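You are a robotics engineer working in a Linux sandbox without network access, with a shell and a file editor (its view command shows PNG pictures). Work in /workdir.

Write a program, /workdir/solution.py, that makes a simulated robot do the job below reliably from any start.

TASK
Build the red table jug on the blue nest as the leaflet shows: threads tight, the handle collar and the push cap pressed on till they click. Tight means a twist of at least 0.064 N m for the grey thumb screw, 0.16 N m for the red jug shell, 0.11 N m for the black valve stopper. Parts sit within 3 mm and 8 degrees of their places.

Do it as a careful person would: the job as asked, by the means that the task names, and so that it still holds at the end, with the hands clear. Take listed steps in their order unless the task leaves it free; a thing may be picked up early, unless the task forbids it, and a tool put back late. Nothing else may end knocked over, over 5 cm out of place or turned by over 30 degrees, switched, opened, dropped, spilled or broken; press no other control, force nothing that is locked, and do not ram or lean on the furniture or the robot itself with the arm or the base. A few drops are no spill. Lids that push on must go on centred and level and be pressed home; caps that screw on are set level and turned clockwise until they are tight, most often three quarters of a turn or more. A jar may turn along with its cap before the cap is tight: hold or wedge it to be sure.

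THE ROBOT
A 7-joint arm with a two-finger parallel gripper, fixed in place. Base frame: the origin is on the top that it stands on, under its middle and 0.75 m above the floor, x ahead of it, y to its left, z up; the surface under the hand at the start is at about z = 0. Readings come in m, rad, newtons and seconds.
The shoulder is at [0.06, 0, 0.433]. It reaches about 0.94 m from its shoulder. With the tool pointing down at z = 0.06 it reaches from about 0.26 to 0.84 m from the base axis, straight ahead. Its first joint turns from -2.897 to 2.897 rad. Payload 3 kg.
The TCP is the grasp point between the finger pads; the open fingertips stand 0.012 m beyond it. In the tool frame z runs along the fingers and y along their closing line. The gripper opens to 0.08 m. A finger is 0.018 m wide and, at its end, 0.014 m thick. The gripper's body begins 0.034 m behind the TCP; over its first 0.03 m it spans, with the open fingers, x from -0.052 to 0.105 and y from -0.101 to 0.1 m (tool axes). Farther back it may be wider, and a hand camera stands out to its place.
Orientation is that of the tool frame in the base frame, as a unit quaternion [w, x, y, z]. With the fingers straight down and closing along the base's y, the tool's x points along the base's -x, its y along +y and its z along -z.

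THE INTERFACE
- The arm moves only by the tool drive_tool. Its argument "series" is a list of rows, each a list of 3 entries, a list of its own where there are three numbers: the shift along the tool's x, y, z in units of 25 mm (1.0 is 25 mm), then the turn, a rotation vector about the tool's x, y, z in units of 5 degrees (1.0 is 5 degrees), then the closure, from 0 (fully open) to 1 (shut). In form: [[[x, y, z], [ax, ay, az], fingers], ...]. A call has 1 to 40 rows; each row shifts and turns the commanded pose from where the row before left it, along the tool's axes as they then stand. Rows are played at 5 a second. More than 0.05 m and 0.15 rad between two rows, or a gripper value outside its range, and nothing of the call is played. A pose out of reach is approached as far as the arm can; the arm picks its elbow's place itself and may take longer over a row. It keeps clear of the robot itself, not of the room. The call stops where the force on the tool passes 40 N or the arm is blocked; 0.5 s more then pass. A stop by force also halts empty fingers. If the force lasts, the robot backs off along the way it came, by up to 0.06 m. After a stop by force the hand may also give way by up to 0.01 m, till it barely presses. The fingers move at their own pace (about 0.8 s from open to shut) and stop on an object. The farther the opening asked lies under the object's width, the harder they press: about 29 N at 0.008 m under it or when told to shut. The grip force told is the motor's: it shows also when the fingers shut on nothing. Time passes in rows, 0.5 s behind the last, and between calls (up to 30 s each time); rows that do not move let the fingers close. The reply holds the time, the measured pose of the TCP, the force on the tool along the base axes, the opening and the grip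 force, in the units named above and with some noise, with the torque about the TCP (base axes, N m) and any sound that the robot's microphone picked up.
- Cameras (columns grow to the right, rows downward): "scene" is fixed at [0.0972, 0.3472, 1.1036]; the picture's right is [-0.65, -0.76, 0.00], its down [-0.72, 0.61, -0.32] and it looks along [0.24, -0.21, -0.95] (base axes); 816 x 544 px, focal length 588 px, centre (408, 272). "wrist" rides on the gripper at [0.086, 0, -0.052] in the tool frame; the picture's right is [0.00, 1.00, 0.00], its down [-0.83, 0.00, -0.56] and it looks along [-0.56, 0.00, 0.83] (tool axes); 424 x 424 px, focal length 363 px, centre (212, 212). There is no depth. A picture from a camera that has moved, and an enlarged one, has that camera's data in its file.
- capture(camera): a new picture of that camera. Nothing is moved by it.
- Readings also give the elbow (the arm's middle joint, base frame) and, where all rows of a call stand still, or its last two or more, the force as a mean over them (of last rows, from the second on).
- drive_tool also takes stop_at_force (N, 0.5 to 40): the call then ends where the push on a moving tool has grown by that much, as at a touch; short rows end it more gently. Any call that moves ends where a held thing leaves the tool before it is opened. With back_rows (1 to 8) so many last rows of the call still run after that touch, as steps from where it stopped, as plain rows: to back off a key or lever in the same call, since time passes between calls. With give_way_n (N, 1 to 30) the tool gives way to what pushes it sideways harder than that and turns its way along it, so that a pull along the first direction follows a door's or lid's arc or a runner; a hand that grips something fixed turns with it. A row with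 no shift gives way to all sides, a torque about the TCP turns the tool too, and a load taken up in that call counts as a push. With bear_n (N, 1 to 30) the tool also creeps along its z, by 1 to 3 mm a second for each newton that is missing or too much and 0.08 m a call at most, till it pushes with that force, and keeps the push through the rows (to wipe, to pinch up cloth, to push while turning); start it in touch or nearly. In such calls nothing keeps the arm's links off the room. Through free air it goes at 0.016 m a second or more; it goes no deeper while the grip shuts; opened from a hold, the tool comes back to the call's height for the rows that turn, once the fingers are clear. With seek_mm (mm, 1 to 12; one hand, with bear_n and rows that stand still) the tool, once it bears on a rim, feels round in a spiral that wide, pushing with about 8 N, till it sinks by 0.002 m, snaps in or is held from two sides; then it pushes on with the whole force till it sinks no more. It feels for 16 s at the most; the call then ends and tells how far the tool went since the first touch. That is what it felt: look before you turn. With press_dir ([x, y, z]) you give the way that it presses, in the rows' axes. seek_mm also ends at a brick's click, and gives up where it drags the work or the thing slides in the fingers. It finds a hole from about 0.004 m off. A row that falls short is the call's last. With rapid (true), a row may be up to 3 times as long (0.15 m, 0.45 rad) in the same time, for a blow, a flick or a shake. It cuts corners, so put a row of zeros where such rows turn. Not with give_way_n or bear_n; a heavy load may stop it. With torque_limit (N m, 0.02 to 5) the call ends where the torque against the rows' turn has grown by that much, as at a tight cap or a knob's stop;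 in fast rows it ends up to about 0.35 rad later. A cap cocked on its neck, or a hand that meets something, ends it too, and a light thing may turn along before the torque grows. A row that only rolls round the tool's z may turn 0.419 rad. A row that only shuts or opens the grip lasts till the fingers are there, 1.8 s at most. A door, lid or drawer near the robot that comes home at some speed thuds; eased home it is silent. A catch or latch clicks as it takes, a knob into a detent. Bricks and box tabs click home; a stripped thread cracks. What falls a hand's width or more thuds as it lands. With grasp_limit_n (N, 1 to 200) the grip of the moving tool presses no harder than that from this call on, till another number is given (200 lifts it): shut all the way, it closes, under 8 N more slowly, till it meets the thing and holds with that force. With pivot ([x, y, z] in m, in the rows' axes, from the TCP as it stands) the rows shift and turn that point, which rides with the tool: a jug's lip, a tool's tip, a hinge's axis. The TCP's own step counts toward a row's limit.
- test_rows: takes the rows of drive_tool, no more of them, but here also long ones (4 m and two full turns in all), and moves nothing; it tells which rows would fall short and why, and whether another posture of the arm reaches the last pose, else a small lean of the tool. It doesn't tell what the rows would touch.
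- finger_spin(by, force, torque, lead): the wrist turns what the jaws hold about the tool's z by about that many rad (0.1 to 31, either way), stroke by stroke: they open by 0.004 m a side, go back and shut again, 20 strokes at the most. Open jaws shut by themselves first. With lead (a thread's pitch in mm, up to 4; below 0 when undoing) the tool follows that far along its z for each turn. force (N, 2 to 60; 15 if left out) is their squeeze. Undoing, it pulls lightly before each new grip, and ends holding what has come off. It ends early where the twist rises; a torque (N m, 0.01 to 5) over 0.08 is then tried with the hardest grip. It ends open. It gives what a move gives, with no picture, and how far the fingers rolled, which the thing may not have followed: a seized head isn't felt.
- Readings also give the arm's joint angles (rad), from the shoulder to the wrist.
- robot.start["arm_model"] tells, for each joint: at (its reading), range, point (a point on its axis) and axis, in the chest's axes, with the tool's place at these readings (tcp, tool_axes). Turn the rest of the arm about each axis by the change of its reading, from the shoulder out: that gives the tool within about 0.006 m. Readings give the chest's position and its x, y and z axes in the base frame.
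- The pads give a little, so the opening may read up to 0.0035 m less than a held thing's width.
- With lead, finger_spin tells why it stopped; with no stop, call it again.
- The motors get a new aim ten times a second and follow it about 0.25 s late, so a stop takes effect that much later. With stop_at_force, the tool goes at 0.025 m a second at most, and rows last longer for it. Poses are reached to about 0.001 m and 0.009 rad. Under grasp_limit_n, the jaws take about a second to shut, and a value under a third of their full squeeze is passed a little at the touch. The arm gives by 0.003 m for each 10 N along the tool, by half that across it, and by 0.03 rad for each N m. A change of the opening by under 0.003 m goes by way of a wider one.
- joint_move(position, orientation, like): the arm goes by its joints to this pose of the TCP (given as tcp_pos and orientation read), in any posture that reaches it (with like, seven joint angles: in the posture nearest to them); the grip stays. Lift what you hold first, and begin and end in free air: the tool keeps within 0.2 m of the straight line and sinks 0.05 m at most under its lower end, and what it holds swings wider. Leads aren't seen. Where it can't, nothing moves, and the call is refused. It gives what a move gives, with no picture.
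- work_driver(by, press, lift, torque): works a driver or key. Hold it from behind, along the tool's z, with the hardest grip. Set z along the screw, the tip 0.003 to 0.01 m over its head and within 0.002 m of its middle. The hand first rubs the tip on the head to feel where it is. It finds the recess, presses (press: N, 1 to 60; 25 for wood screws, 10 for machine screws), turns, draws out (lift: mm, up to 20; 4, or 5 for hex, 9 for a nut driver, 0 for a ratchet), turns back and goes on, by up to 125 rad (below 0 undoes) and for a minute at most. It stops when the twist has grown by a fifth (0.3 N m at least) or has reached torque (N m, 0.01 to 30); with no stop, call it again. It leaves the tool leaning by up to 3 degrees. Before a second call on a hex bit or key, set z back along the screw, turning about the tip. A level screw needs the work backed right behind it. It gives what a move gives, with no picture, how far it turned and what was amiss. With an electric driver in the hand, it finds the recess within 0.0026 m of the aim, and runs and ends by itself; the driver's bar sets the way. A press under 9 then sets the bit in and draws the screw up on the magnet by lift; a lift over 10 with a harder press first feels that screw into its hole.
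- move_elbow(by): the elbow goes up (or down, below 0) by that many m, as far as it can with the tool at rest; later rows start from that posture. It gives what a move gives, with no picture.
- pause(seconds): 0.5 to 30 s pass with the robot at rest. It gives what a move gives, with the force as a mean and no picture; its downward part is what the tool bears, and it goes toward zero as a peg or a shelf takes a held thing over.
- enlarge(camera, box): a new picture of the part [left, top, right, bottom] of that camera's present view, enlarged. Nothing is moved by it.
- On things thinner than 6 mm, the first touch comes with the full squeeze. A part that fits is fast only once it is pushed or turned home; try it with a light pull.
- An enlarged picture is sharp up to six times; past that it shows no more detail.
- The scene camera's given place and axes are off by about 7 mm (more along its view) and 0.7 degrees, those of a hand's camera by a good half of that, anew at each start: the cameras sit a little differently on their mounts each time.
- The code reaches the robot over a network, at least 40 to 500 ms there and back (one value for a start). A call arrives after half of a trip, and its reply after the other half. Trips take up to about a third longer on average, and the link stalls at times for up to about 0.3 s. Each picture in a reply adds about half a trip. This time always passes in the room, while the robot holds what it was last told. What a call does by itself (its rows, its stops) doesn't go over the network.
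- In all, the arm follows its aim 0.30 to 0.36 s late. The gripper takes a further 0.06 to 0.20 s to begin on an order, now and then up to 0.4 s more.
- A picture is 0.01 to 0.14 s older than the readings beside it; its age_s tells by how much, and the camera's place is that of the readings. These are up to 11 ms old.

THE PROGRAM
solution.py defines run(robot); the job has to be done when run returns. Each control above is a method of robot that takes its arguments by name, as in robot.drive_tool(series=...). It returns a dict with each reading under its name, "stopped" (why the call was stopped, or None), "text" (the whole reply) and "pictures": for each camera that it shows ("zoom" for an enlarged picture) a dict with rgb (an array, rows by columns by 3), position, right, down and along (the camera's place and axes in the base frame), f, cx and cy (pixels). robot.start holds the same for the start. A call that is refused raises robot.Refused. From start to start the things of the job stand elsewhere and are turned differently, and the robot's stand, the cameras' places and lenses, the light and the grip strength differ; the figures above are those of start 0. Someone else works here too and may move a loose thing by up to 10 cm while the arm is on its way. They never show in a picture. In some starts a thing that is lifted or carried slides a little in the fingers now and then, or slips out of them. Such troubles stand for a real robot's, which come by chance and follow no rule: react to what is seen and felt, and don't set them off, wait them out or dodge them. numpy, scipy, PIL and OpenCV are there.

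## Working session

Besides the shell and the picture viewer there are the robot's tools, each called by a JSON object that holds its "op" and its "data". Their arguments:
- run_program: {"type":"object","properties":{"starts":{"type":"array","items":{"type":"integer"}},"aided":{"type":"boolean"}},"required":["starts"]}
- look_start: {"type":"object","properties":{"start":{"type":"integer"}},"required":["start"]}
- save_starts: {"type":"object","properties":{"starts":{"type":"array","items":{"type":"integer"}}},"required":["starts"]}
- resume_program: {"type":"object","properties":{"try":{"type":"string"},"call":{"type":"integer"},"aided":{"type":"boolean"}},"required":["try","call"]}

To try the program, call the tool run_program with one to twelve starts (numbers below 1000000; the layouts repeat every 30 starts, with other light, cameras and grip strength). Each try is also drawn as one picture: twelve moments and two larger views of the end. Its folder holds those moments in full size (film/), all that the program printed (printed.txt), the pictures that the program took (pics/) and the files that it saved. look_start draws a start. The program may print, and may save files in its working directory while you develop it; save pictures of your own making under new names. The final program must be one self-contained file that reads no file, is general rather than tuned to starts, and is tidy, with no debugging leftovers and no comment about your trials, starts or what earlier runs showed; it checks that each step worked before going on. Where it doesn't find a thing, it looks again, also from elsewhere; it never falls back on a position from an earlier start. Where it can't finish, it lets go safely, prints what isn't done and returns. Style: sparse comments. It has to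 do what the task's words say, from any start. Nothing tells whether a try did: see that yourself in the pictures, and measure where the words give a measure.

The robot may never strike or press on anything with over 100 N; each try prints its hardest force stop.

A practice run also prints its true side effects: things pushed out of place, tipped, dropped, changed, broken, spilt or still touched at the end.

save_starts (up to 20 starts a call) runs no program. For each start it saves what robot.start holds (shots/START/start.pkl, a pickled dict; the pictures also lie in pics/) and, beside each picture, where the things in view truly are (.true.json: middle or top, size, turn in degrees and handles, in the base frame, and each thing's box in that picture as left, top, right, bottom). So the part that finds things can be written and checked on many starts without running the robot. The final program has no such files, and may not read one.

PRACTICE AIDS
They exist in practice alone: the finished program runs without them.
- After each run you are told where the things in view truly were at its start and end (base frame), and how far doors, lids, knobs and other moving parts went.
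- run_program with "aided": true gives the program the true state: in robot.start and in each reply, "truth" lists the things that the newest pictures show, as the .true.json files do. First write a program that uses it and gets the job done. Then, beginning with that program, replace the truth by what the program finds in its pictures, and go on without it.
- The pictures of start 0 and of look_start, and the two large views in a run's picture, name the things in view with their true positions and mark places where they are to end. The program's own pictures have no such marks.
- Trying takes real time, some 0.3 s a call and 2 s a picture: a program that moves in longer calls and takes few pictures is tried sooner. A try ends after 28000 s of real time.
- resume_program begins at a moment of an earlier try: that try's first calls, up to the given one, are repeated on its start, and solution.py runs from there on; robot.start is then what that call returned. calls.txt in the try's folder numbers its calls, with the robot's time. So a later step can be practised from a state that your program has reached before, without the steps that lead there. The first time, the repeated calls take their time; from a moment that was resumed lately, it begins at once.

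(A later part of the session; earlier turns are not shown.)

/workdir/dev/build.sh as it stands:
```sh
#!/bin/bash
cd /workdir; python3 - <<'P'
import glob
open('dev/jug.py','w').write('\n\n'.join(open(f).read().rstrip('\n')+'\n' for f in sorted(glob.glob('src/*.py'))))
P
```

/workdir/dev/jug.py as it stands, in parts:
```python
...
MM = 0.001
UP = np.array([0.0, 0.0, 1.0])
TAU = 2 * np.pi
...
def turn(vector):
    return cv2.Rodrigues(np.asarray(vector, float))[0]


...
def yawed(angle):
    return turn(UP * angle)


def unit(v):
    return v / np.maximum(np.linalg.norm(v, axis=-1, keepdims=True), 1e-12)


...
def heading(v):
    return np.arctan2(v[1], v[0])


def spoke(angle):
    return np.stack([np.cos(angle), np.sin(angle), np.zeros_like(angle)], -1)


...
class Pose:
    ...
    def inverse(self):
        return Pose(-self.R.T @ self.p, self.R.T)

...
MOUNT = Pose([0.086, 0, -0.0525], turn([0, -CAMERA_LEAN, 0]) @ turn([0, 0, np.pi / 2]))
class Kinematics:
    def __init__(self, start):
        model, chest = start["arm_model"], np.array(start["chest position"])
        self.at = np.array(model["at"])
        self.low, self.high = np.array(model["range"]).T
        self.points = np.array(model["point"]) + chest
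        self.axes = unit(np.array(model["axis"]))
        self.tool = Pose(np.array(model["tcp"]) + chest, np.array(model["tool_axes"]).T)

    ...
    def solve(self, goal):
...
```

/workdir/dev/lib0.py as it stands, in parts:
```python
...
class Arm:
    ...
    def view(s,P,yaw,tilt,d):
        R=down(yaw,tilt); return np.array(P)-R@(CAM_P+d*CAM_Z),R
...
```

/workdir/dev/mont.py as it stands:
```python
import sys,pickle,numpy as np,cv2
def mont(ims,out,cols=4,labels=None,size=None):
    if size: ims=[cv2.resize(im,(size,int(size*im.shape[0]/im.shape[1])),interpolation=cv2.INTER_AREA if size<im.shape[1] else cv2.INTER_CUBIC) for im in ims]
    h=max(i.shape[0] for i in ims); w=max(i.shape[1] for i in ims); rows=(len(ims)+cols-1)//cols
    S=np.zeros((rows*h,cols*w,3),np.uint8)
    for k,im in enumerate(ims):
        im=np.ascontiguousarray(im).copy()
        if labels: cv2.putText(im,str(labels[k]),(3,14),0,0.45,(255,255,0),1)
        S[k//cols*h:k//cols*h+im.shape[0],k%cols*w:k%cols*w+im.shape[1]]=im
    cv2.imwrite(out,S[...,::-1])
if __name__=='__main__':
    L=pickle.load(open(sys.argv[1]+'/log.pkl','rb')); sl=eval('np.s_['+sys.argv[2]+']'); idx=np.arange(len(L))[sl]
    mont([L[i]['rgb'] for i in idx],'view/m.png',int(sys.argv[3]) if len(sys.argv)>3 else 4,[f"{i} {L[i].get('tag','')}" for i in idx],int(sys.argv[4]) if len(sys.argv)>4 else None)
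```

```bash
cd /workdir; cut -c1-190 runs/007_start0/printed.txt | head -50; python3 -c "
import pickle
L=pickle.load(open('runs/007_start0/log.pkl','rb')); print([(i,l['tag']) for i,l in enumerate(L)])"; python3 dev/mont.py runs/007_start0 0:11 4
```

```text
no ik [0.394 0.084 0.172]
no ik [0.42 0.32 0.55]
no ik [0.42 0.32 0.55]
black jug foot down: t=48.8 p=[351.  304.2  24.4] F=[ 0.1 -0.2  0.1] T=[0.01, -0.01, 0.01] w=41.8 g=0.1 stop=None {}
 grip: t=50.2 p=[350.9 304.2  24.4] F=[0.16 0.05 0.2 ] T=[0.0, -0.03, 0.02] w=31.0 g=29.3 stop=None {}
 up: t=52.1 p=[350.6 305.3 173.4] F=[ 0.2  0.3 -0.2] T=[0.03, -0.04, 0.01] w=31.0 g=28.9 stop=None {}
no ik [0.42 0.32 0.55]
refused it found no way there; nothing moved
 back: t=59.6 p=[350.3 304.8  24.6] F=[-0.1  0.7 -0.4] T=[0.0, 0.0, 0.0] w=31.0 g=28.7 stop=stopped in row 1: the force on the tool changed by as much as was asked; the commanded pose now li
grey thumb screw down: t=72.1 p=[579.5 302.4  19.4] F=[ 0.1 -0.1 -0.4] T=[0.01, 0.01, -0.02] w=50.2 g=0.1 stop=None {}
 grip: t=73.7 p=[579.4 302.3  19.2] F=[-0.09 -0.17  0.27] T=[-0.01, -0.02, 0.0] w=30.3 g=28.5 stop=None {}
 up: t=75.7 p=[580.1 301.1 168.1] F=[-0.6 -0.1  0.2] T=[0.0, 0.04, -0.01] w=30.3 g=28.3 stop=None {}
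no ik [0.42 0.32 0.55]
refused it found no way there; nothing moved
 back: t=82.7 p=[580.1 302.6  19.3] F=[0.4 0.  0. ] T=[0.02, -0.01, 0.02] w=30.3 g=29.1 stop=None {}
brown rubber cushion down: t=94.7 p=[729.1 269.2  18.6] F=[-0.9  0.   0. ] T=[0.0, -0.04, -0.01] w=75.1 g=0.0 stop=None {}
 grip: t=96.7 p=[729.2 269.1  18.6] F=[0.5  0.15 0.  ] T=[-0.01, 0.04, -0.03] w=56.6 g=28.7 stop=None {}
 up: t=98.7 p=[727.6 266.7 168.2] F=[0.4 0.5 0.3] T=[0.0, 0.02, -0.05] w=56.6 g=28.7 stop=None {}
no ik [0.42 0.32 0.55]
refused it found no way there; nothing moved
 back: t=108.0 p=[729.6 268.8  18.7] F=[-1.8  0.2  2.5] T=[0.0, -0.04, -0.02] w=56.6 g=28.8 stop=None {}
wide glass liner down: t=117.9 p=[630.1  79.8 107.5] F=[-0.2  0.9  0.2] T=[0.0, 0.02, -0.01] w=60.1 g=0.1 stop=None {}
 grip: t=119.5 p=[630.1  79.7 107.7] F=[-0.11  0.34  0.14] T=[-0.02, 0.02, 0.01] w=36.9 g=29.1 stop=None {}
 up: t=121.2 p=[627.2  78.8 258.7] F=[ 1.1  0.1 -1.6] T=[-0.02, 0.01, 0.01] w=36.9 g=29.0 stop=None {}
no ik [0.42 0.32 0.55]
refused it found no way there; nothing moved
 back: t=130.6 p=[630.3  79.4 107.4] F=[ 0.2 -0.3  0.3] T=[0.01, -0.09, -0.01] w=36.5 g=29.1 stop=stopped in row 2: the force on the tool changed by as much as was asked; the commanded pose 
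white neck gasket down: t=141.4 p=[543.  -18.4  14.6] F=[ 0.5  0.4 -0.6] T=[0.03, 0.01, 0.05] w=64.9 g=0.1 stop=None {}
 grip: t=143.6 p=[543.1 -18.3  14.5] F=[0.09 0.05 0.1 ] T=[0.0, -0.02, 0.03] w=42.6 g=29.2 stop=None {}
 up: t=145.5 p=[542.6 -19.1 164.8] F=[ 0.2 -0.5 -0.4] T=[-0.01, 0.02, 0.01] w=42.6 g=28.3 stop=None {}
no ik [0.42 0.32 0.55]
refused it found no way there; nothing moved
 back: t=153.1 p=[543.4 -19.7  14.1] F=[0.4 0.5 0.8] T=[0.01, 0.0, 0.03] w=42.6 g=28.6 stop=stopped in row 2: the force on the tool changed by as much as was asked; the commanded pose now li
red jug shell down: t=168.0 p=[834.4 140.7 137.5] F=[ 0.1  0.3 -0.1] T=[-0.03, 0.01, -0.01] w=74.7 g=0.1 stop=None {}
 grip: t=170.2 p=[834.1 141.  137.8] F=[ 0.13 -0.04 -0.04] T=[0.02, -0.03, 0.0] w=50.6 g=28.8 stop=None {}
 up: t=172.0 p=[831.8 141.9 288.7] F=[ 0.2  0.1 -0.4] T=[0.04, 0.04, 0.0] w=50.6 g=29.3 stop=None {}
no ik [0.42 0.32 0.55]
refused it found no way there; nothing moved
 back: t=180.3 p=[833.9 140.8 138.2] F=[ 0.  -0.6 -0.6] T=[0.01, -0.03, 0.02] w=50.6 g=28.8 stop=None {}
black handle collar down: t=193.1 p=[ 372.9 -234.7  110.8] F=[-0.2  0.2 -0.4] T=[-0.02, 0.0, 0.02] w=77.4 g=0.1 stop=None {}
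 grip: t=195.4 p=[ 372.8 -234.6  110.8] F=[-0.01 -0.29  0.25] T=[0.02, -0.02, 0.04] w=58.6 g=28.7 stop=None {}
 up: t=197.4 p=[ 373.5 -234.8  262.3] F=[-0.5 -0.2 -0.6] T=[0.0, 0.0, -0.05] w=58.6 g=29.0 stop=None {}
no ik [0.42 0.32 0.55]
refused it found no way there; nothing moved
 back: t=207.4 p=[ 372.8 -235.2  110.9] F=[0.2 0.5 0.6] T=[0.01, 0.0, -0.01] w=58.6 g=28.8 stop=stopped in row 2: the force on the tool changed by as much as was asked; the commanded pose no
steel tea strainer down: t=220.2 p=[ 410.7 -317.3   81.3] F=[ 0.3 -1.2  1. ] T=[0.05, 0.03, -0.02] w=59.8 g=0.0 stop=stopped in row 1: the force on the tool changed by as much as was asked; 
 grip: t=221.9 p=[ 410.6 -317.2   81.8] F=[-0.08 -0.03  0.56] T=[-0.01, -0.01, 0.01] w=0.0 g=20.4 stop=None {'stops so far': '2, the hardest at 53 N'}
 up: t=223.7 p=[ 411.5 -316.7  231.5] F=[ 0.1 -0.4 -0.4] T=[0.02, -0.01, 0.03] w=0.0 g=20.7 stop=None {'stops so far': '2, the hardest at 53 N'}
no ik [0.42 0.32 0.55]
 back: t=238.1 p=[ 411.  -315.4   81.9] F=[0.9 0.3 1. ] T=[-0.02, 0.01, -0.03] w=0.0 g=20.2 stop=None {'stops so far': '2, the hardest at 53 N'}
[(0, 'nest'), (1, 'nest'), (2, 'nest'), (3, 'nest'), (4, 'nest'), (5, 'nest'), (6, 'boss'), (7, 'foot'), (8, 'foot'), (9, 'foot'), (10, 'hand'), (11, 'hand'), (12, 'held black jug foot'), (13, 'black jug foot'), (14, 'held grey thumb screw'), (15, 'grey thumb screw'), (16, 'held brown rubber cushion'), (17, 'brown rubber cushion'), (18, 'held wide glass liner'), (19, 'wide glass liner'), (20, 'held white neck gasket'), (21, 'white neck gasket'), (22, 'held red jug shell'), (23, 'red jug shell'), (24, 'held black handle collar'), (25, 'black handle collar'), (26, 'held steel tea strainer'), (27, 'steel tea strainer'), (28, 'steel tea strainer'), (29, 'held red push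 cap'), (30, 'red push cap'), (31, 'held yellow valve pin'), (32, 'yellow valve pin')]
```

View /workdir/view/m.png

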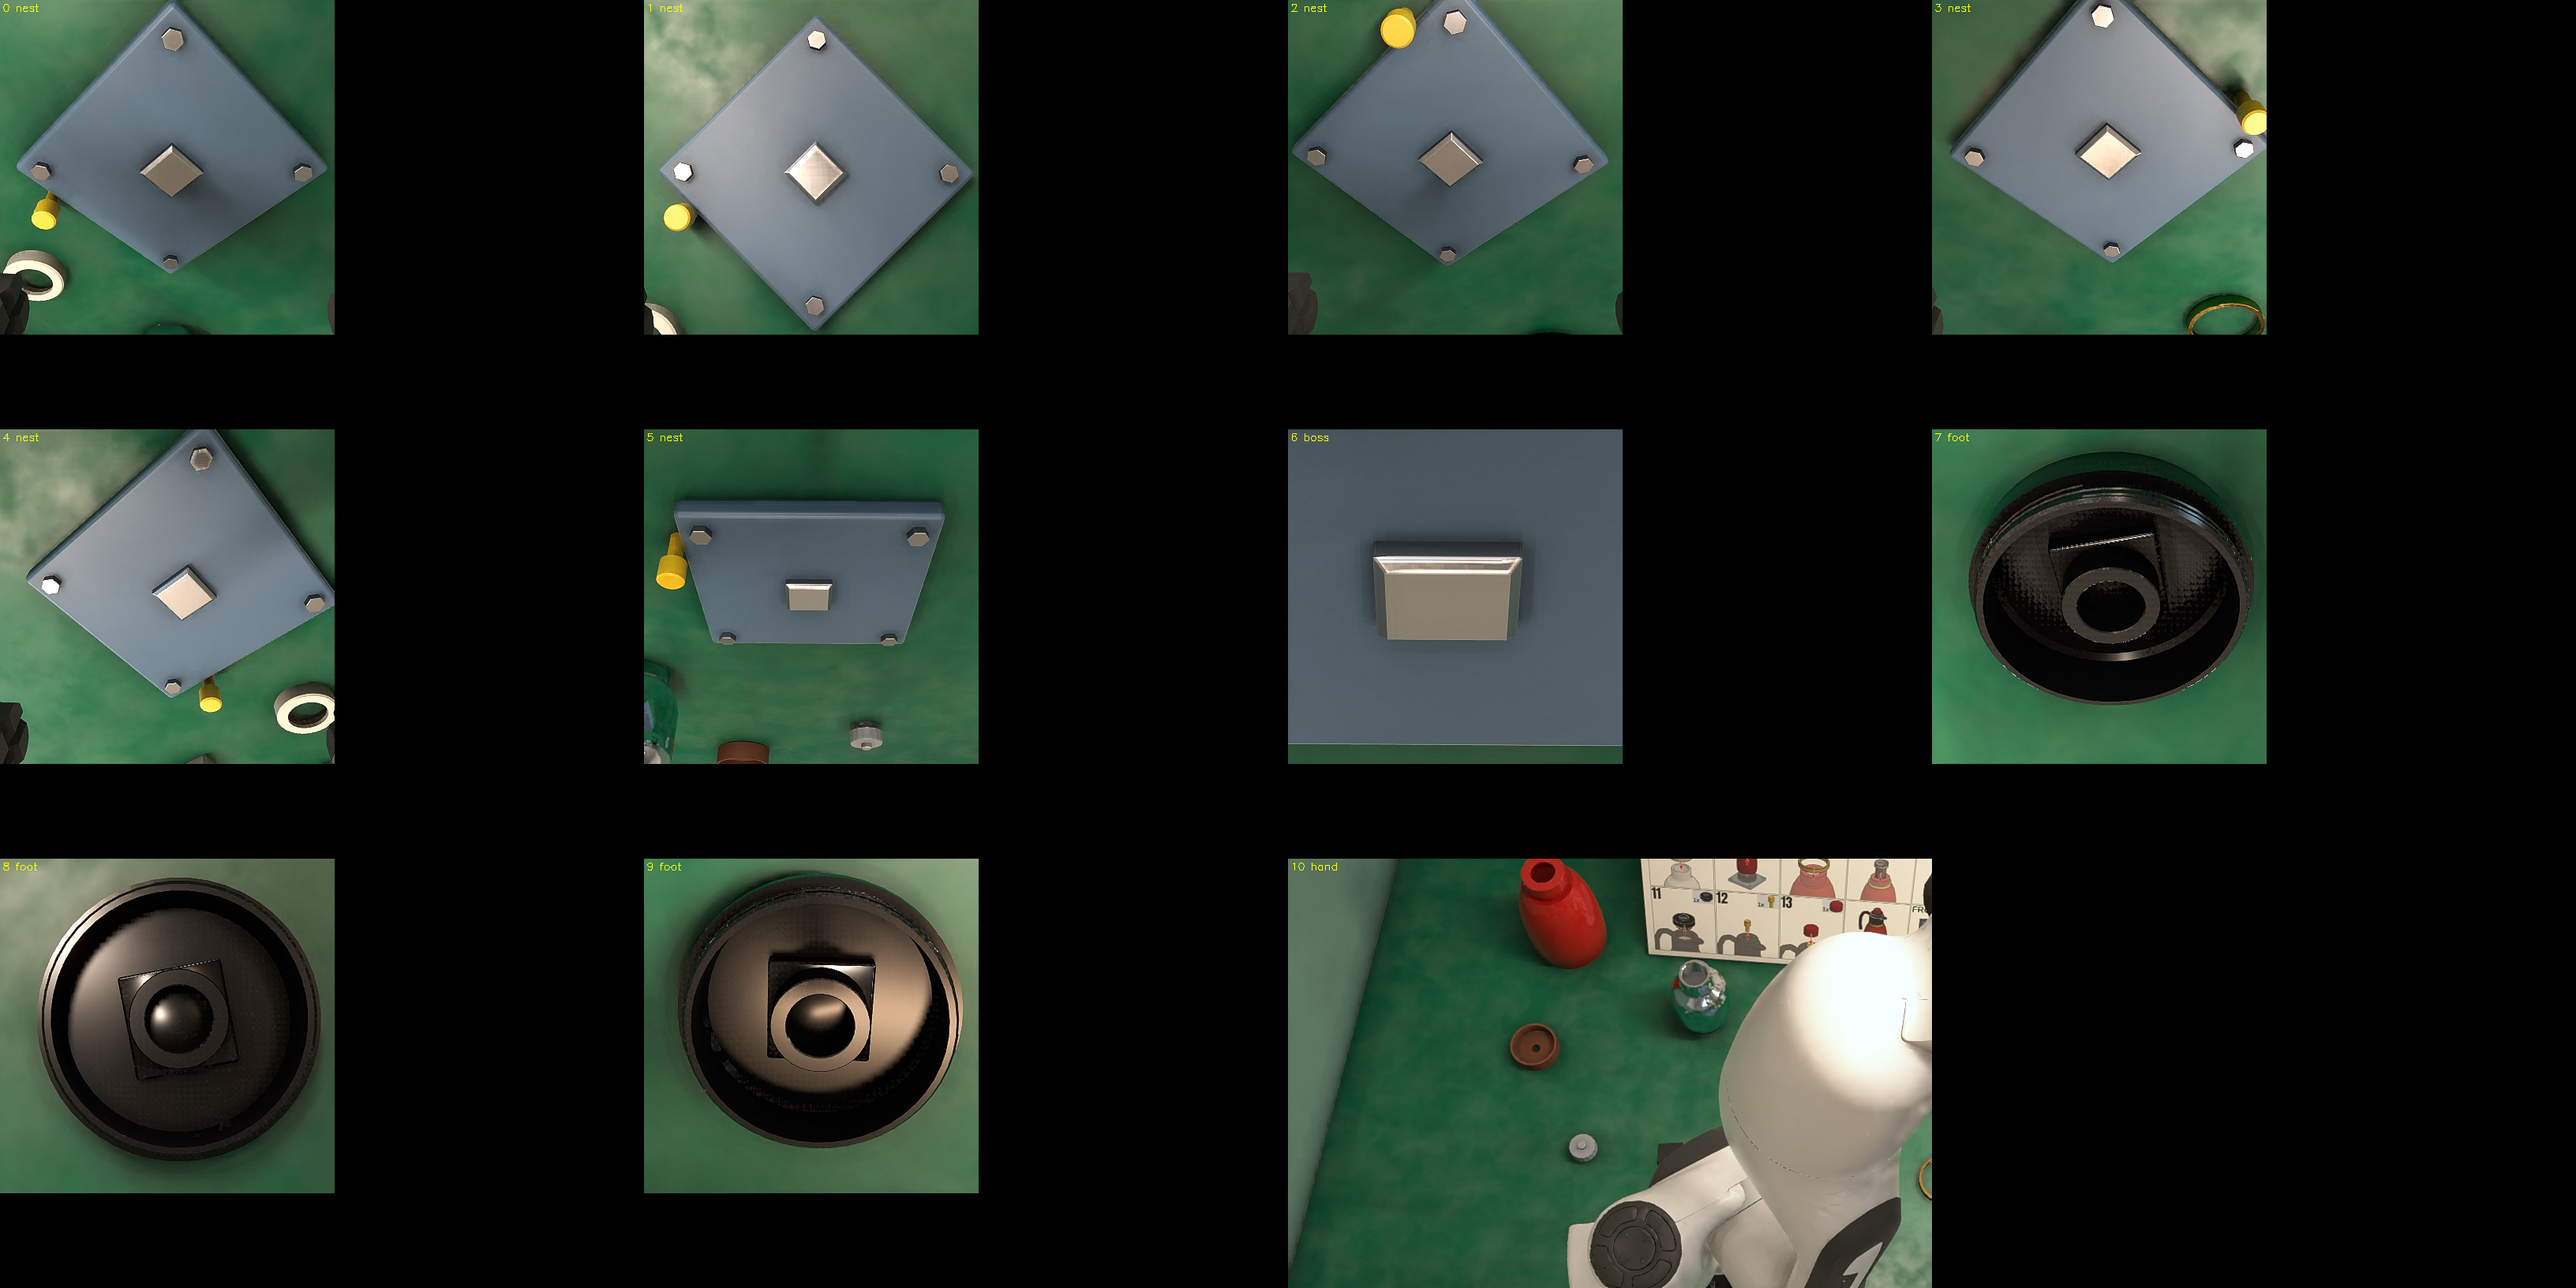

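```bash
cd /workdir
python3 dev/mont.py runs/007_start0 "[12,14,16,18,20,22,24,29,31,26]" 5 340
```

```text
(no output)
```

View /workdir/view/m.png

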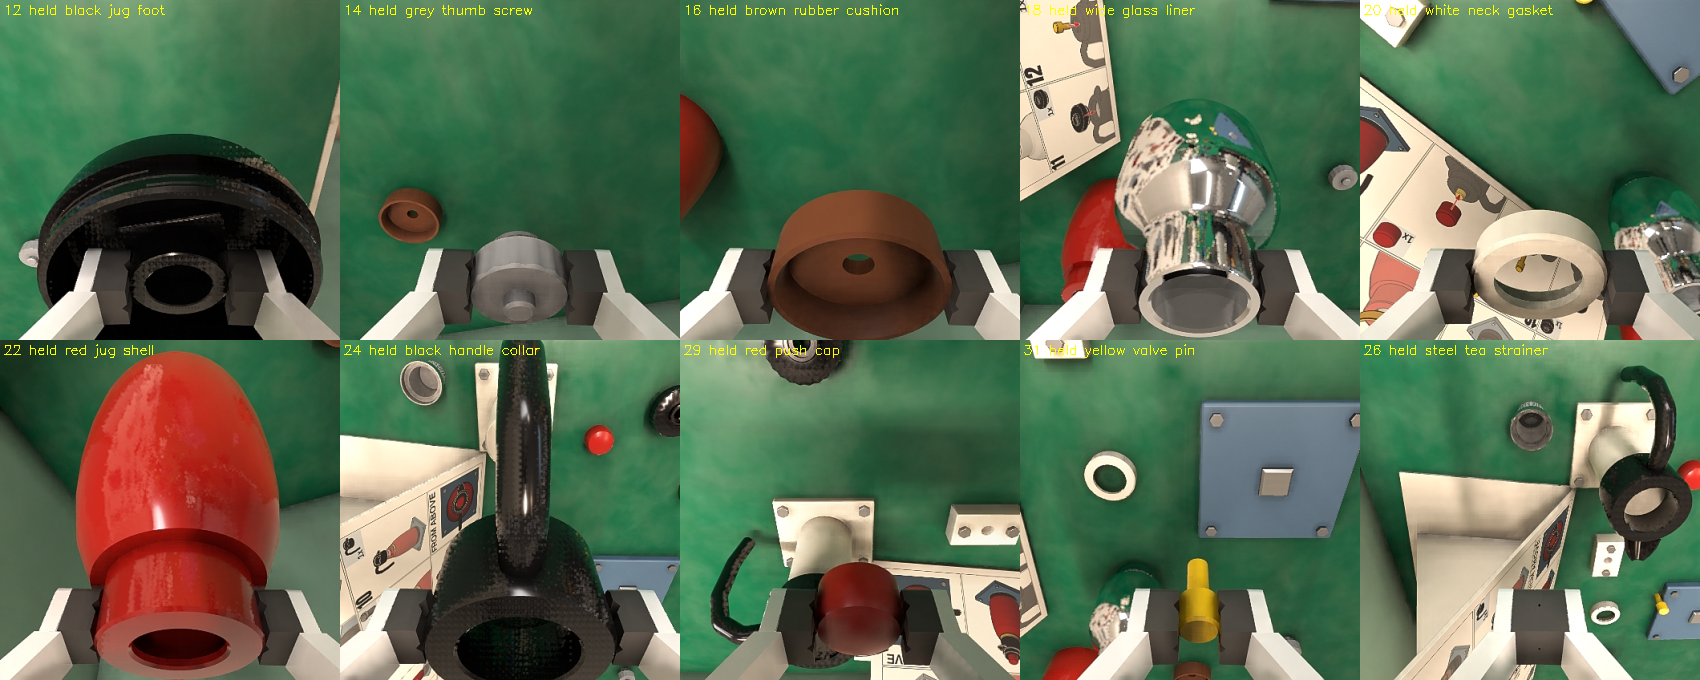

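```bash
cd /workdir; cat > src/b_shapes.py <<'E'
# ---------------------------------------------------------------- shapes (made in mm, kept in m)

def circle(radius, height, count=48, centre=(0, 0)):
    angles = (np.arange(count) + 0.5) * TAU / count
    return radius * spoke(angles) + [*centre, height], spoke(angles + np.pi / 2)


def segment(a, b, spacing=2 * MM):
    count = int(np.clip(np.linalg.norm(b - a) / spacing, 1, 24))
    shares = (np.arange(count)[:, None] + 0.5) / count
    return a + shares * (b - a), np.tile(unit(b - a), (count, 1))


def joined(pieces):
    pieces = list(pieces) or [(np.zeros((0, 3)), np.zeros((0, 3)))]
    return tuple(np.concatenate(column) for column in zip(*pieces))


class Lathe:
    """A turned body, from its (radius, height) section listed anticlockwise."""
    CELL, BORDER = 0.25 * MM, 10 * MM

    def __init__(self, *section, plain=()):
        self.section = np.array(section, float) * MM
        self.radius, self.top = self.section.max(0)
        self.bottom = self.section[:, 1].min()
        self.plain = plain
        cells = (self.section - [0, self.bottom - self.BORDER]) / self.CELL
        solid = np.zeros((cells.max(0)[::-1] + self.BORDER / self.CELL).astype(int), np.uint8)
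        cv2.fillPoly(solid, [np.round(cells * 16).astype(np.int32)], 1, shift=4)
        inside = ndimage.distance_transform_edt(solid)
        self.field = (ndimage.distance_transform_edt(1 - solid) - np.maximum(inside - 1, 0)) * self.CELL

    def distance(self, points):
        place = np.stack([points[..., 2] - self.bottom + self.BORDER, np.hypot(points[..., 0], points[..., 1])]) / self.CELL
        cell = [np.clip(np.rint(x), 0, n - 1).astype(int) for x, n in zip(place, self.field.shape)]
        return self.field[cell[0], cell[1]] + np.hypot(place[0] - cell[0], place[1] - cell[1]) * self.CELL

    def edges(self, eye):
        ahead = np.roll(self.section, -1, 0)
        normals = unit(ahead - self.section)[:, ::-1] * [1, -1]
        reach, bearing = max(np.hypot(*eye[:2]), 1e-6), heading(eye)
        pieces = []
        for i, ((r, z), (r2, z2), normal) in enumerate(zip(self.section, ahead, normals)):
            before = normals[i - 1]
            if r > 0:
                points, tangents = circle(r, z, int(np.clip(TAU * r / (1.5 * MM), 24, 96)))
                sight = np.stack([((eye - points)[:, :2] * points[:, :2]).sum(1) / r, eye[2] - points[:, 2]], 1)
                keep = (sight @ before > 0) != (sight @ normal > 0)
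                if before @ normal < 0.85 and i not in self.plain:
                    keep |= sight @ normal > 0
                pieces.append((points[keep], tangents[keep]))
            if abs(normal[0]) > 0.05 and max(r, r2) > 0:
                grazing = (r - (eye[2] - z) * normal[1] / normal[0]) / reach
                if abs(grazing) < 1 and normal[0] > 0:
                    for side in spoke(bearing + np.arccos(grazing) * np.array([-1, 1])):
                        pieces.append(segment(r * side + z * UP, r2 * side + z2 * UP, 1.5 * MM))
        return joined(pieces)


class Block:
    """A box with rounded edges; only the rim of its top counts as an edge to look for."""

    def __init__(self, low, high, bevel=0.0):
        self.low, self.high, self.bevel = np.array(low) * MM, np.array(high) * MM, bevel * MM

    def distance(self, points):
        beyond = np.maximum(self.low - points, points - self.high) + self.bevel
        return np.linalg.norm(np.maximum(beyond, 0), axis=-1) + np.minimum(beyond.max(-1), 0) - self.bevel

    def edges(self, eye):
        (x0, y0, _), (x1, y1, z) = self.low + self.bevel, self.high - self.bevel
        corners = np.array([[x0, y0, z], [x1, y0, z], [x1, y1, z], [x0, y1, z]])
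        points, tangents = joined(segment(a, b, 1.2 * MM) for a, b in zip(corners, np.roll(corners, -1, 0)))
        if not self.bevel:
            return points, tangents
        outward = np.cross(tangents, UP)
        limb = unit(np.cross(tangents, eye - points))
        keep = ((eye - points) * outward).sum(1) < 0
        return (points + self.bevel * limb)[keep], tangents[keep]


class Rod:
    """A bent rod through knots (x, y, z, radius)."""

    def __init__(self, *knots):
        knots = np.array(knots, float) * MM
        self.knots, self.radii = knots[:, :3], knots[:, 3]

    def distance(self, points):
        nearest = np.full(points.shape[:-1], np.inf)
        for a, b, ra, rb in zip(self.knots, self.knots[1:], self.radii, self.radii[1:]):
            share = np.clip((points - a) @ (b - a) / ((b - a) @ (b - a)), 0, 1)
            nearest = np.minimum(nearest, np.linalg.norm(points - a - share[..., None] * (b - a), axis=-1) - ra - share * (rb - ra))
        return nearest

    def edges(self, eye):
        pieces = []
        for a, b, ra, rb in zip(self.knots, self.knots[1:], self.radii, self.radii[1:]):
            across = unit(np.cross(b - a, eye - a))
            pieces += [segment(a + side * ra * across, b + side * rb * across) for side in (-1, 1)]
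        return joined(pieces)


class Marks:
    """Edges that belong to no solid."""

    def __init__(self, *pieces):
        self.pieces = joined(pieces)

    def distance(self, points):
        return np.full(points.shape[:-1], np.inf)

    def edges(self, eye):
        return self.pieces


class Shape:
    def __init__(self, *solids):
        self.solids = solids

    def distance(self, points):
        return np.min([solid.distance(points) for solid in self.solids], 0)

    def hides(self, points, eye):
        steps = np.r_[1:12:1.0, 12:60:1.5, 60:150:3.0] * MM
        rays = points[:, None] + steps[:, None] * unit(eye - points)[:, None]
        return (self.distance(rays) < -0.2 * MM).any(1)

    def edges(self, eye):
        points, tangents = joined(solid.edges(eye) for solid in self.solids)
        seen = ~self.hides(points, eye)
        return points[seen], tangents[seen]
E
cat > src/c_vision.py <<'E'
# ---------------------------------------------------------------- pictures

class View:
    def __init__(self, picture, correction=Pose()):
        axes = np.stack([picture["right"], picture["down"], picture["along"]], 1)
        self.given = Pose(picture["position"], Rotation.from_matrix(axes).as_matrix())
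        self.camera = self.given @ correction
        self.focal, self.centre = picture["f"], np.array([picture["cx"], picture["cy"]]) - 0.5
        self.rgb = np.asarray(picture["rgb"], np.float32)
        self.tones = np.log(cv2.GaussianBlur(self.rgb, (0, 0), 0.7) + 20)
        self.size = np.array(self.rgb.shape[1::-1])

    @property
    def tool(self):
        return self.given @ MOUNT.inverse()

    def project(self, points, camera=None):
        camera = camera or self.camera
        local = (points - camera.p) @ camera.R
        return self.centre + self.focal * local[..., :2] / np.maximum(local[..., 2:], 1e-3)

    def ground(self, pixels, height=0.0):
        local = (np.asarray(pixels, float) - self.centre) / self.focal
        rays = np.concatenate([local, np.ones_like(local[..., :1])], -1) @ self.camera.R.T
        return self.camera.p + rays * (height - self.camera.p[2]) / np.minimum(rays[..., 2:], -1e-3)

    def shows(self, pixels, border=2):
        return ((pixels >= border) & (pixels < self.size - border)).all(-1)

    def grain(self, point):
        """The size of a pixel at this point."""
        return np.linalg.norm(point - self.camera.p) / self.focal


def sample(image, pixels):
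    pixels = pixels.astype(np.float32)
    return cv2.remap(image, pixels[..., 0], pixels[..., 1], cv2.INTER_LINEAR, borderMode=cv2.BORDER_REPLICATE)


class Trace:
    """A shape's edges in one view, and the steps in tone found across each of them."""

    def __init__(self, view, shape, pose, reach, camera=None, screens=()):
        camera = camera or view.camera
        points, tangents = shape.edges(pose.inverse() @ camera.p)
        pixels = view.project(pose @ points, camera)
        along = view.project(pose @ (points + 0.1 * MM * tangents), camera) - pixels
        keep = view.shows(pixels, 3)
        for screen, place in screens:
            keep &= ~screen.hides(place.inverse() @ (pose @ points), place.inverse() @ camera.p)
        self.view, self.points, self.pixels = view, points[keep], pixels[keep]
        along = unit(along[keep])
        self.normals = along[:, ::-1] * [1, -1]
        self.grain = np.linalg.norm(pose.p - camera.p) / view.focal
        half = int(reach / self.grain) + 4
        self.offsets = np.arange(-half, half + 0.1, 0.5)
        self.strength = np.zeros((len(self.points), len(self.offsets)))
        self.peaks = np.full(self.strength.shape, np.inf)
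        if len(self.points):
            self.scan(along)

    def scan(self, along):
        line = self.pixels[:, None] + self.offsets[:, None] * self.normals[:, None]
        tones = sum(sample(self.view.tones, line + s * along[:, None]) for s in (-1.5, 0, 1.5)) / 3
        slope = np.zeros_like(self.strength)
        slope[:, 2:-2] = np.linalg.norm(tones[:, 4:] - tones[:, :-4], axis=-1)
        left, right = np.roll(slope, 1, 1), np.roll(slope, -1, 1)
        peak = (slope > left) & (slope >= right) & (slope > 0.04) & (left > 0) & (right > 0)
        fine = 0.25 * (right - left) / np.maximum(2 * slope - left - right, 1e-9)
        self.peaks = np.where(peak, self.offsets + fine, np.inf)
        self.strength = np.where(peak, slope ** 2 / (slope ** 2 + 0.12 ** 2), 0)

    def moved(self, pose, camera=None):
        return ((self.view.project(pose @ self.points, camera) - self.pixels) * self.normals).sum(1)

    def pull(self, moved, width):
        """For each edge point: how far off its likeliest step lies, and how much that counts."""
        misses = self.peaks - moved[:, None]
        weights = self.strength * np.exp(-0.5 * (misses / width) ** 2)
        rows, best = np.arange(len(moved)), weights.argmax(1)
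        weight = weights[rows, best]
        return np.where(weight > 0, misses[rows, best], 0), weight


def align(traces, place, values, reach, prior):
    """Moves the values till the edges lie on the steps. place(values, view) gives (pose, camera)."""
    values, prior = np.array(values, float), np.array(prior, float)
    start = values.copy()
    nudges = np.diag(prior * 1e-3)
    slopes = [np.stack([t.moved(*place(values + n, t.view)) - t.moved(*place(values, t.view)) for n in nudges], 1) * 1e3
              for t in traces]
    for width in np.geomspace(reach / 2, 0.15 * MM, 10):
        normal, push, weights = np.eye(len(values)), (start - values) / prior, []
        for trace, slope in zip(traces, slopes):
            spread = max(width / trace.grain, 0.8)
            miss, weight = trace.pull(trace.moved(*place(values, trace.view)), spread)
            normal += slope.T * weight @ slope / (2 * spread) ** 2
            push += slope.T @ (weight * miss) / (2 * spread) ** 2
            weights.append(weight)
        values += prior * np.linalg.solve(normal, push)
    weights = np.concatenate(weights)
    return values, weights.mean() if len(weights) > 20 else 0.0


def fit(views, shape, place, prior, reach=2 * MM, screens=(), rounds=2):
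    """Fits a shape to the views; returns the values and the share of its edges that were found."""
    values = np.zeros(len(prior))
    for _ in range(rounds):
        traces = [Trace(view, shape, place(values, view)[0], reach, place(values, view)[1], screens) for view in views]
        values, score = align(traces, place, values, reach, prior)
        reach = max(reach / 2.5, 0.6 * MM)
    return values, score
E
dev/build.sh; cat > dev/draw.py <<'E'
import numpy as np,cv2
def overlay(view,shape,pose,camera=None,k=2,gam=1.0,col=(0,255,255)):
    camera=camera or view.camera
    im=cv2.resize((255*(view.rgb/255)**gam).astype(np.uint8),None,fx=k,fy=k,interpolation=cv2.INTER_CUBIC)
    pts,_=shape.edges(pose.inverse()@camera.p)
    for u,v in (view.project(pose@pts,camera)+0.5)*k-0.5:
        if abs(u)<1e4 and abs(v)<1e4: cv2.circle(im,(int(round(u*8)),int(round(v*8))),7,col,-1,cv2.LINE_AA,3)
    return im
E
cat > dev/cal0.py <<'E'
import pickle,sys,time; sys.path.insert(0,'dev')
from jug import *
from draw import overlay; from mont import mont
np.set_printoptions(precision=2,suppress=True,linewidth=150)
L=pickle.load(open('runs/007_start0/log.pkl','rb'))
V=[View(p) for p in L[:6]]
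def nest(a=62,h=10,b=11,hb=15,s=52,rb=5.2,hh=13.5,bev=1.5):
    return Shape(Block([-a,-a,0],[a,a,h],bev),Block([-b,-b,0],[b,b,hb]),Marks(*[circle(rb*MM,hh*MM,18,(x*s*MM,y*s*MM)) for x in(-1,1) for y in (-1,1)]))
# hand-picked bolt tops and boss top for a first bundle
k=3264/2576
pts={0:[(172,40),(41,172),(303,174),(171,264)],1:[(817,40),(683,172),(949,174),(815,306)]}
def place(v,view):
    return Pose(N+v[:3],yawed(np.pi/4+v[3])), view.given@Pose(v[4:7],turn(v[7:10]))
N=np.array([0.4363,0.0825,0.0])
def blobs(view):
    r=view.rgb; m=((r[...,0]>r[...,2]*1.02)&(r[...,0]>r[...,1]*0.98)&(r[...,2]>60)).astype(np.uint8)
    n,lab,st,c=cv2.connectedComponentsWithStats(m); return c[1:][st[1:,4]>60]
B=[blobs(v) for v in V]
def res(x):
    out=[]
    for v,b in zip(V,B):
        P,C=place(x[:10],v); s=x[10]
        uv=v.project(P@np.array([[s,s,0.0135],[-s,s,0.0135],[s,-s,0.0135],[-s,-s,0.0135],[0,0,0.015]]),C)
        d=b[None]-uv[:,None]; out.append(d[range(5),np.linalg.norm(d,axis=2).argmin(1)].ravel())
    return np.concatenate(out)
r=optimize.least_squares(res,np.r_[np.zeros(10),0.052],loss='cauchy',f_scale=3,x_scale=0.001); print(r.x*1000,np.median(np.abs(r.fun)))
x0=r.x[:10].copy()
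dims=dict(a=62,h=10,b=11,hb=15,s=r.x[10]*1000,rb=5.2,hh=13.5,bev=1.5)
def run(d,reach):
    return fit(V,nest(**d),lambda v,w:place(v+x0,w),[.005]*3+[.02]+[.005]*3+[.01]*3,reach,rounds=1)
for it,st in enumerate((1,1,.5,.25,.12)):
    v,s=run(dims,1.5*MM if it<2 else .7*MM); x0+=v
    for key in dims:
        c=[(run({**dims,key:dims[key]+e*st},.6*MM)[1],dims[key]+e*st) for e in (-2,-1,0,1,2)]; dims[key]=max(c)[1]
    print(x0*1000,round(max(c)[0],3),{k:round(float(x),2) for k,x in dims.items()})
pickle.dump((x0,N),open('dev/cal0.pkl','wb'))
mont([overlay(V[i],nest(**dims),*place(x0,V[i])) for i in (0,3)],'view/m.png',2)
E
time python3 dev/cal0.py
```

```text
[ 6.45 -1.02  2.25  0.95 -2.87  3.63  0.93  1.35 -4.07 -4.07 52.94] 0.42875100688361556
[ 6.27 -1.05  3.09 -1.09 -2.56  4.45  1.67  3.58 -4.81 -3.02] 0.732 {'a': 64.0, 'h': 10.0, 'b': 11.0, 'hb': 15.0, 's': 52.94, 'rb': 5.2, 'hh': 13.5, 'bev': 1.5}
[ 6.26 -1.02  2.72  1.16 -2.56  4.06  1.7   2.72 -4.82 -4.88] 0.734 {'a': 64.0, 'h': 10.0, 'b': 11.0, 'hb': 15.0, 's': 52.94, 'rb': 5.2, 'hh': 13.5, 'bev': 1.5}
[ 6.27 -1.01  2.74  0.92 -2.6   4.08  1.73  2.68 -4.67 -4.97] 0.788 {'a': 64.5, 'h': 9.5, 'b': 11.0, 'hb': 15.5, 's': 52.94, 'rb': 4.7, 'hh': 14.0, 'bev': 1.0}
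[ 6.29 -1.05  2.46  0.24 -2.75  4.52  0.58  4.5  -4.31 -4.64] 0.795 {'a': 64.5, 'h': 9.5, 'b': 11.0, 'hb': 15.5, 's': 52.94, 'rb': 4.95, 'hh': 13.75, 'bev': 1.0}
[ 6.25 -1.06  2.42  0.29 -2.83  4.38  0.66  4.05 -3.97 -4.65] 0.801 {'a': 64.62, 'h': 9.38, 'b': 11.0, 'hb': 15.38, 's': 52.94, 'rb': 4.83, 'hh': 13.87, 'bev': 1.0}
real	0m22.245s
user	0m21.249s
sys	0m0.402s
```

View /workdir/view/m.png

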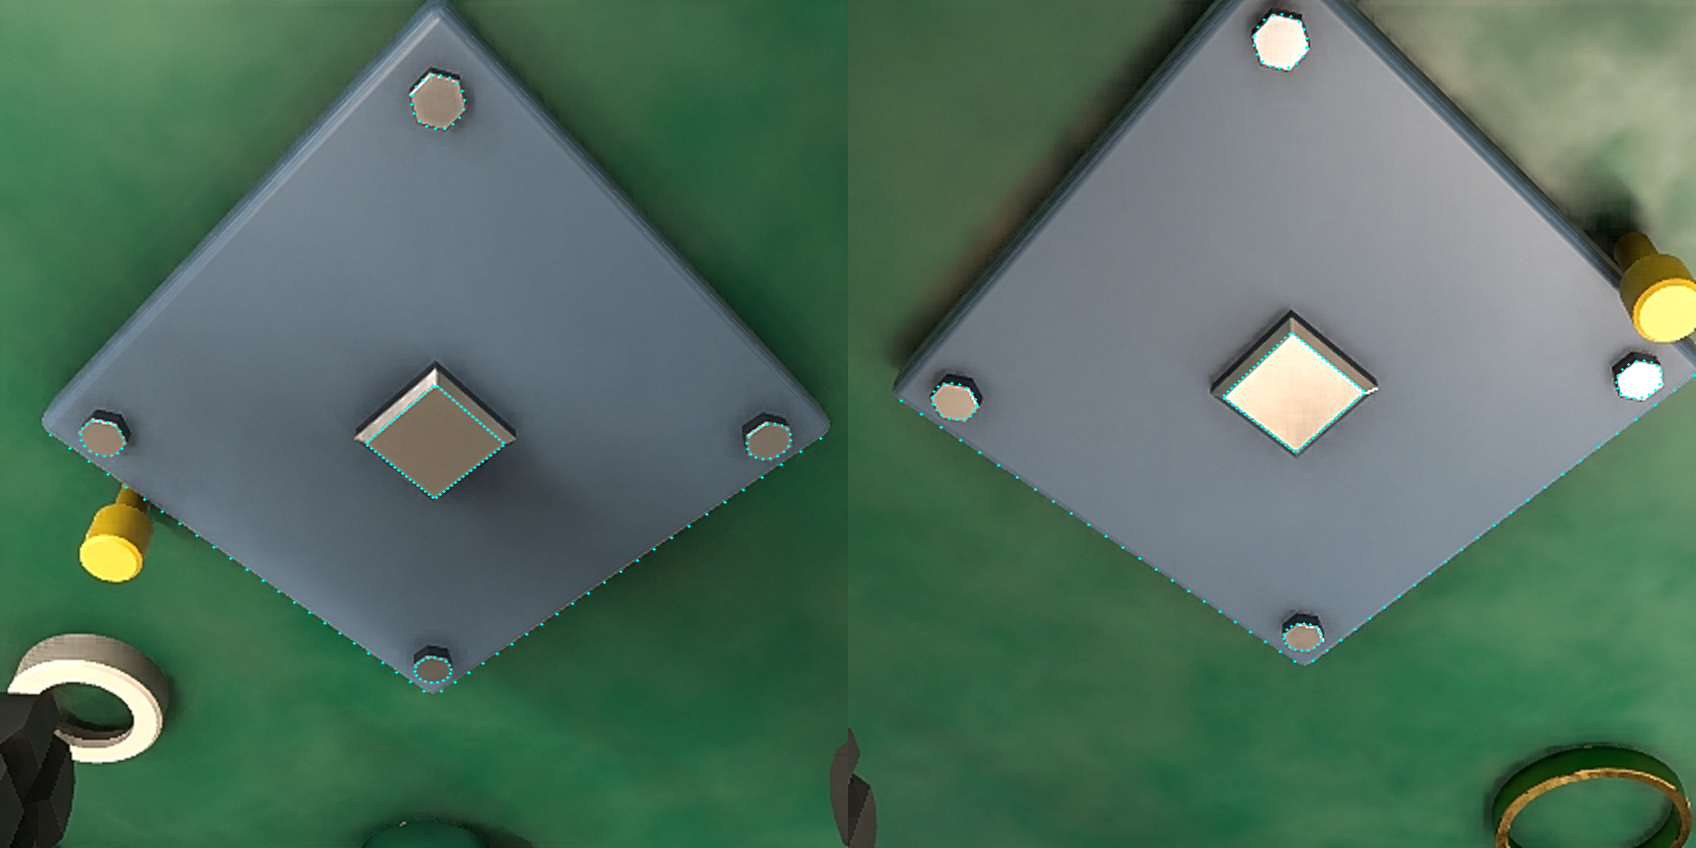

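```bash
cd /workdir; cat > dev/dims.py <<'E'
import pickle,sys,time; sys.path.insert(0,'dev')
from jug import *
from draw import overlay; from mont import mont
np.set_printoptions(precision=2,suppress=True,linewidth=150)
L=pickle.load(open('runs/007_start0/log.pkl','rb')); L6=pickle.load(open('runs/006_start0/log.pkl','rb')); L5=pickle.load(open('runs/005_start0/log.pkl','rb'))
x0,N=pickle.load(open('dev/cal0.pkl','rb')); x0[2]=0
NEST=Shape(Block([-65,-65,0],[65,65,12],2),Block([-11,-11,0],[11,11,18]),Marks(*[circle(4.85*MM,16.3*MM,18,(x*53*MM,y*53*MM)) for x in(-1,1) for y in (-1,1)]))
V=[View(p) for p in L[:7]+L5[::2]]
def place(v,view): return Pose(N+v[:3],yawed(np.pi/4+v[3])), view.given@Pose(v[4:7],turn(v[7:10]))
v,s=fit(V,NEST,lambda v,w:place(v+x0,w),[.005]*3+[.02]+[.005]*3+[.01]*3,1.5*MM,rounds=3); x0+=v; print(x0*1000,s)
COR=Pose(x0[4:7],turn(x0[7:10]))
P={
'foot':(dict(R=46,h=12,ro=44,ri=41,H=26,f=3,b=15.5,bi=11,hb=24,sq=16.5,hs=11),lambda d:Shape(Lathe((0,0),(d.R,0),(d.R,d.h),(d.ro,d.h),(d.ro,d.H),(d.ri,d.H),(d.ri,d.f),(d.b,d.f),(d.b,d.hb),(d.bi,d.hb),(d.bi,11),(0,11),plain=(3,6,7,10)),Block([-d.sq,-d.sq,0],[d.sq,d.sq,d.hs])),[L[7],L[8],L[9]],(.35,.304,-129),12,24.4),
'screw':(dict(s=10,h0=8,R=15.6,h=20,n=5,c=1,H=25),lambda d:Shape(Lathe((0,0),(d.s,0),(d.s,d.h0),(d.R,d.h0),(d.R,d.h-1),(d.R-.7,d.h),(d.n,d.h),(d.n,d.H-d.c),(d.n-d.c,d.H),(0,d.H),plain=(4,))),L6[16:18],(.581,.301,0),14,19.2),
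'cushion':(dict(R=28.5,ri=26,H=19,f=5,o=5.5),lambda d:Shape(Lathe((d.o,0),(d.R,0),(d.R,d.H),(d.ri,d.H),(d.ri,d.f),(d.o,d.f))),L6[18:20],(.73,.269,0),16,18.6),
'liner':(dict(b=24.5,hb=12,h1=32,R=35.5,h2=70,r3=30,h3=84,n=18.5,h4=93,H=112,ni=15),lambda d:Shape(Lathe((0,0),(d.b,0),(d.b,d.hb),(d.R,d.h1),(d.R,d.h2),(d.r3,d.h3),(d.n,d.h4),(d.n,d.H),(d.ni,d.H),(d.ni,10),(0,10),plain=(2,3,4,5,9))),L6[20:22],(.629,.079,0),18,107.7),
'gasket':(dict(R=21.7,H=11,c=1,i=14.3,t=3),lambda d:Shape(Lathe((19.5,0),(d.R,0),(d.R,d.H-d.c),(d.R-d.c,d.H),(d.i,d.H),(d.i,d.H-d.t),(19.5,d.H-d.t))),L6[10:12],(.543,-.019,0),20,14.5),
'shell':(dict(r0=46,r1=48.5,r2=49,r3=46.5,r4=41,r5=30.5,hn=123,n=25.5,H=143,ni=15),lambda d:Shape(Lathe((0,0),(d.r0,0),(d.r1,25),(d.r2,50),(d.r3,80),(d.r4,102),(d.r5,d.hn),(d.n,d.hn),(d.n,d.H),(d.ni,d.H),(d.ni,100),(0,100))),L6[22:24],(.834,.141,0),None,0),
'ring':(dict(R=30,i=26.7,H=9),lambda d:Shape(Lathe((d.i,0),(d.R,0),(d.R,d.H),(d.i,d.H))),L6[12:15],(.274,-.005,0),None,0),
'strainer':(dict(b=13.3,h=35,R=18,H=45,i=16.8,f=37,bi=12.5),lambda d:Shape(Lathe((0,0),(d.b,0),(d.b,d.h),(d.R,d.h),(d.R,d.H),(d.i,d.H),(d.i,d.f),(d.bi,d.f),(d.bi,1),(0,1))),L6[2:4],(.41,-.316,0),None,0),
'stopper':(dict(s=19,h0=9,R=24.2,h=23,n=10.3,i=7.7,H=28),lambda d:Shape(Lathe((4.5,0),(d.s,0),(d.s,d.h0),(d.R,d.h0),(d.R,d.h),(d.n,d.h),(d.n,d.H),(d.i,d.H),(d.i,22),(4.5,22))),L6[6:8],(.258,-.122,0),None,0),
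'pin':(dict(s=4,h=17,R=6.8,c=1,H=30),lambda d:Shape(Lathe((0,0),(d.s,0),(d.s,d.h),(d.R,d.h),(d.R,d.H-d.c),(d.R-d.c,d.H),(0,d.H))),L6[8:10],(.466,.007,0),31,30.9),
'cap':(dict(R=14.4,c=1.5,H=18),lambda d:Shape(Lathe((0,0),(d.R,0),(d.R,d.H-d.c),(d.R-d.c,d.H),(0,d.H))),L6[4:6],(.331,-.147,0),29,17.7),
}
from types import SimpleNamespace as NS
ims=[]
for name in sys.argv[1:]:
    d,mk,pics,(x,y,yaw),hi,zt=P[name]; V=[View(p,COR) for p in pics]; c=np.array([x,y,np.radians(yaw)])
    def pl(v,w): u=c+v; return Pose([u[0],u[1],0],yawed(u[2])),w.camera
    def score(d,wd):
        sh=mk(NS(**d)); W=[]
        for w in V:
            t=Trace(w,sh,pl(np.zeros(3),w)[0],wd*2); W.append(t.pull(np.zeros(len(t.points)),max(wd/t.grain,.7))[1])
        return np.concatenate(W).mean()
    for st in (1,.7,.4,.2,.1):
        v,s=fit(V,mk(NS(**d)),pl,[.002,.002,.03],max(st,.5)*MM*1.5,rounds=1); c+=v
        for key in d:
            if key=='H' and st>.3: continue
            d[key]=max((score({**d,key:d[key]+e*st},st*.7*MM)-.002*abs(e),d[key]+e*st) for e in (-2,-1,0,1,2))[1]
    print(name,(c[:2]-[x,y])*1000,np.degrees(c[2]).round(1),round(s,2),{k:round(x,1) for k,x in d.items()})
    ims+=[overlay(w,mk(NS(**d)),pl(np.zeros(3),w)[0],gam=.6,k=1) for w in V[:1 if name not in('foot','liner','shell') else 2]]
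mont(ims,'view/m.png',5)
pickle.dump((COR.p,COR.R),open('dev/cor0.pkl','wb'))
E
time python3 dev/dims.py foot screw cushion liner gasket shell ring strainer stopper pin cap
```

```text
[ 6.25 -1.05  0.02  2.85 -3.1   4.11  0.3   2.57 -2.88 -7.29] 0.7919097618042485
foot [-0.08 -0.07] -128.2 0.44 {'R': 45.0, 'h': 10.0, 'ro': 43.0, 'ri': 41.0, 'H': 26.4, 'f': 3.0, 'b': 15.5, 'bi': 10.4, 'hb': 24.0, 'sq': 16.5, 'hs': 10.0}
screw [0.51 0.43] -0.0 0.59 {'s': 8.6, 'h0': 9.5, 'R': 15.9, 'h': 20.5, 'n': 5.0, 'c': 0.0, 'H': 24.6}
cushion [0.31 0.29] -0.0 0.52 {'R': 28.5, 'ri': 26.1, 'H': 19.4, 'f': 6.0, 'o': 5.6}
liner [0.2  0.17] -0.0 0.51 {'b': 25.8, 'hb': 11.3, 'h1': 31.6, 'R': 33.8, 'h2': 70.2, 'r3': 28.0, 'h3': 84.0, 'n': 18.5, 'h4': 92.0, 'H': 112.2, 'ni': 14.4}
gasket [0.46 0.37] -0.0 0.57 {'R': 22.1, 'H': 10.6, 'c': 0.1, 'i': 14.4, 't': 2.1}
shell [0.74 0.46] 0.0 0.72 {'r0': 46.0, 'r1': 48.5, 'r2': 48.3, 'r3': 45.5, 'r4': 40.7, 'r5': 31.1, 'hn': 121.6, 'n': 25.6, 'H': 142.7, 'ni': 14.5}
ring [0.45 0.86] 0.0 0.68 {'R': 29.5, 'i': 26.4, 'H': 9.0}
strainer [0.84 0.71] -0.0 0.54 {'b': 12.8, 'h': 35.4, 'R': 18.2, 'H': 45.2, 'i': 16.8, 'f': 37.4, 'bi': 12.5}
stopper [0.32 0.07] -0.0 0.52 {'s': 16.6, 'h0': 10.2, 'R': 24.2, 'h': 22.3, 'n': 9.6, 'i': 7.7, 'H': 28.2}
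pin [0.98 0.72] -0.0 0.64 {'s': 4.0, 'h': 18.2, 'R': 7.0, 'c': 1.0, 'H': 30.3}
cap [0.51 0.3 ] 0.0 0.52 {'R': 14.4, 'c': 1.5, 'H': 17.8}
real	0m54.873s
user	0m54.648s
sys	0m0.378s
```

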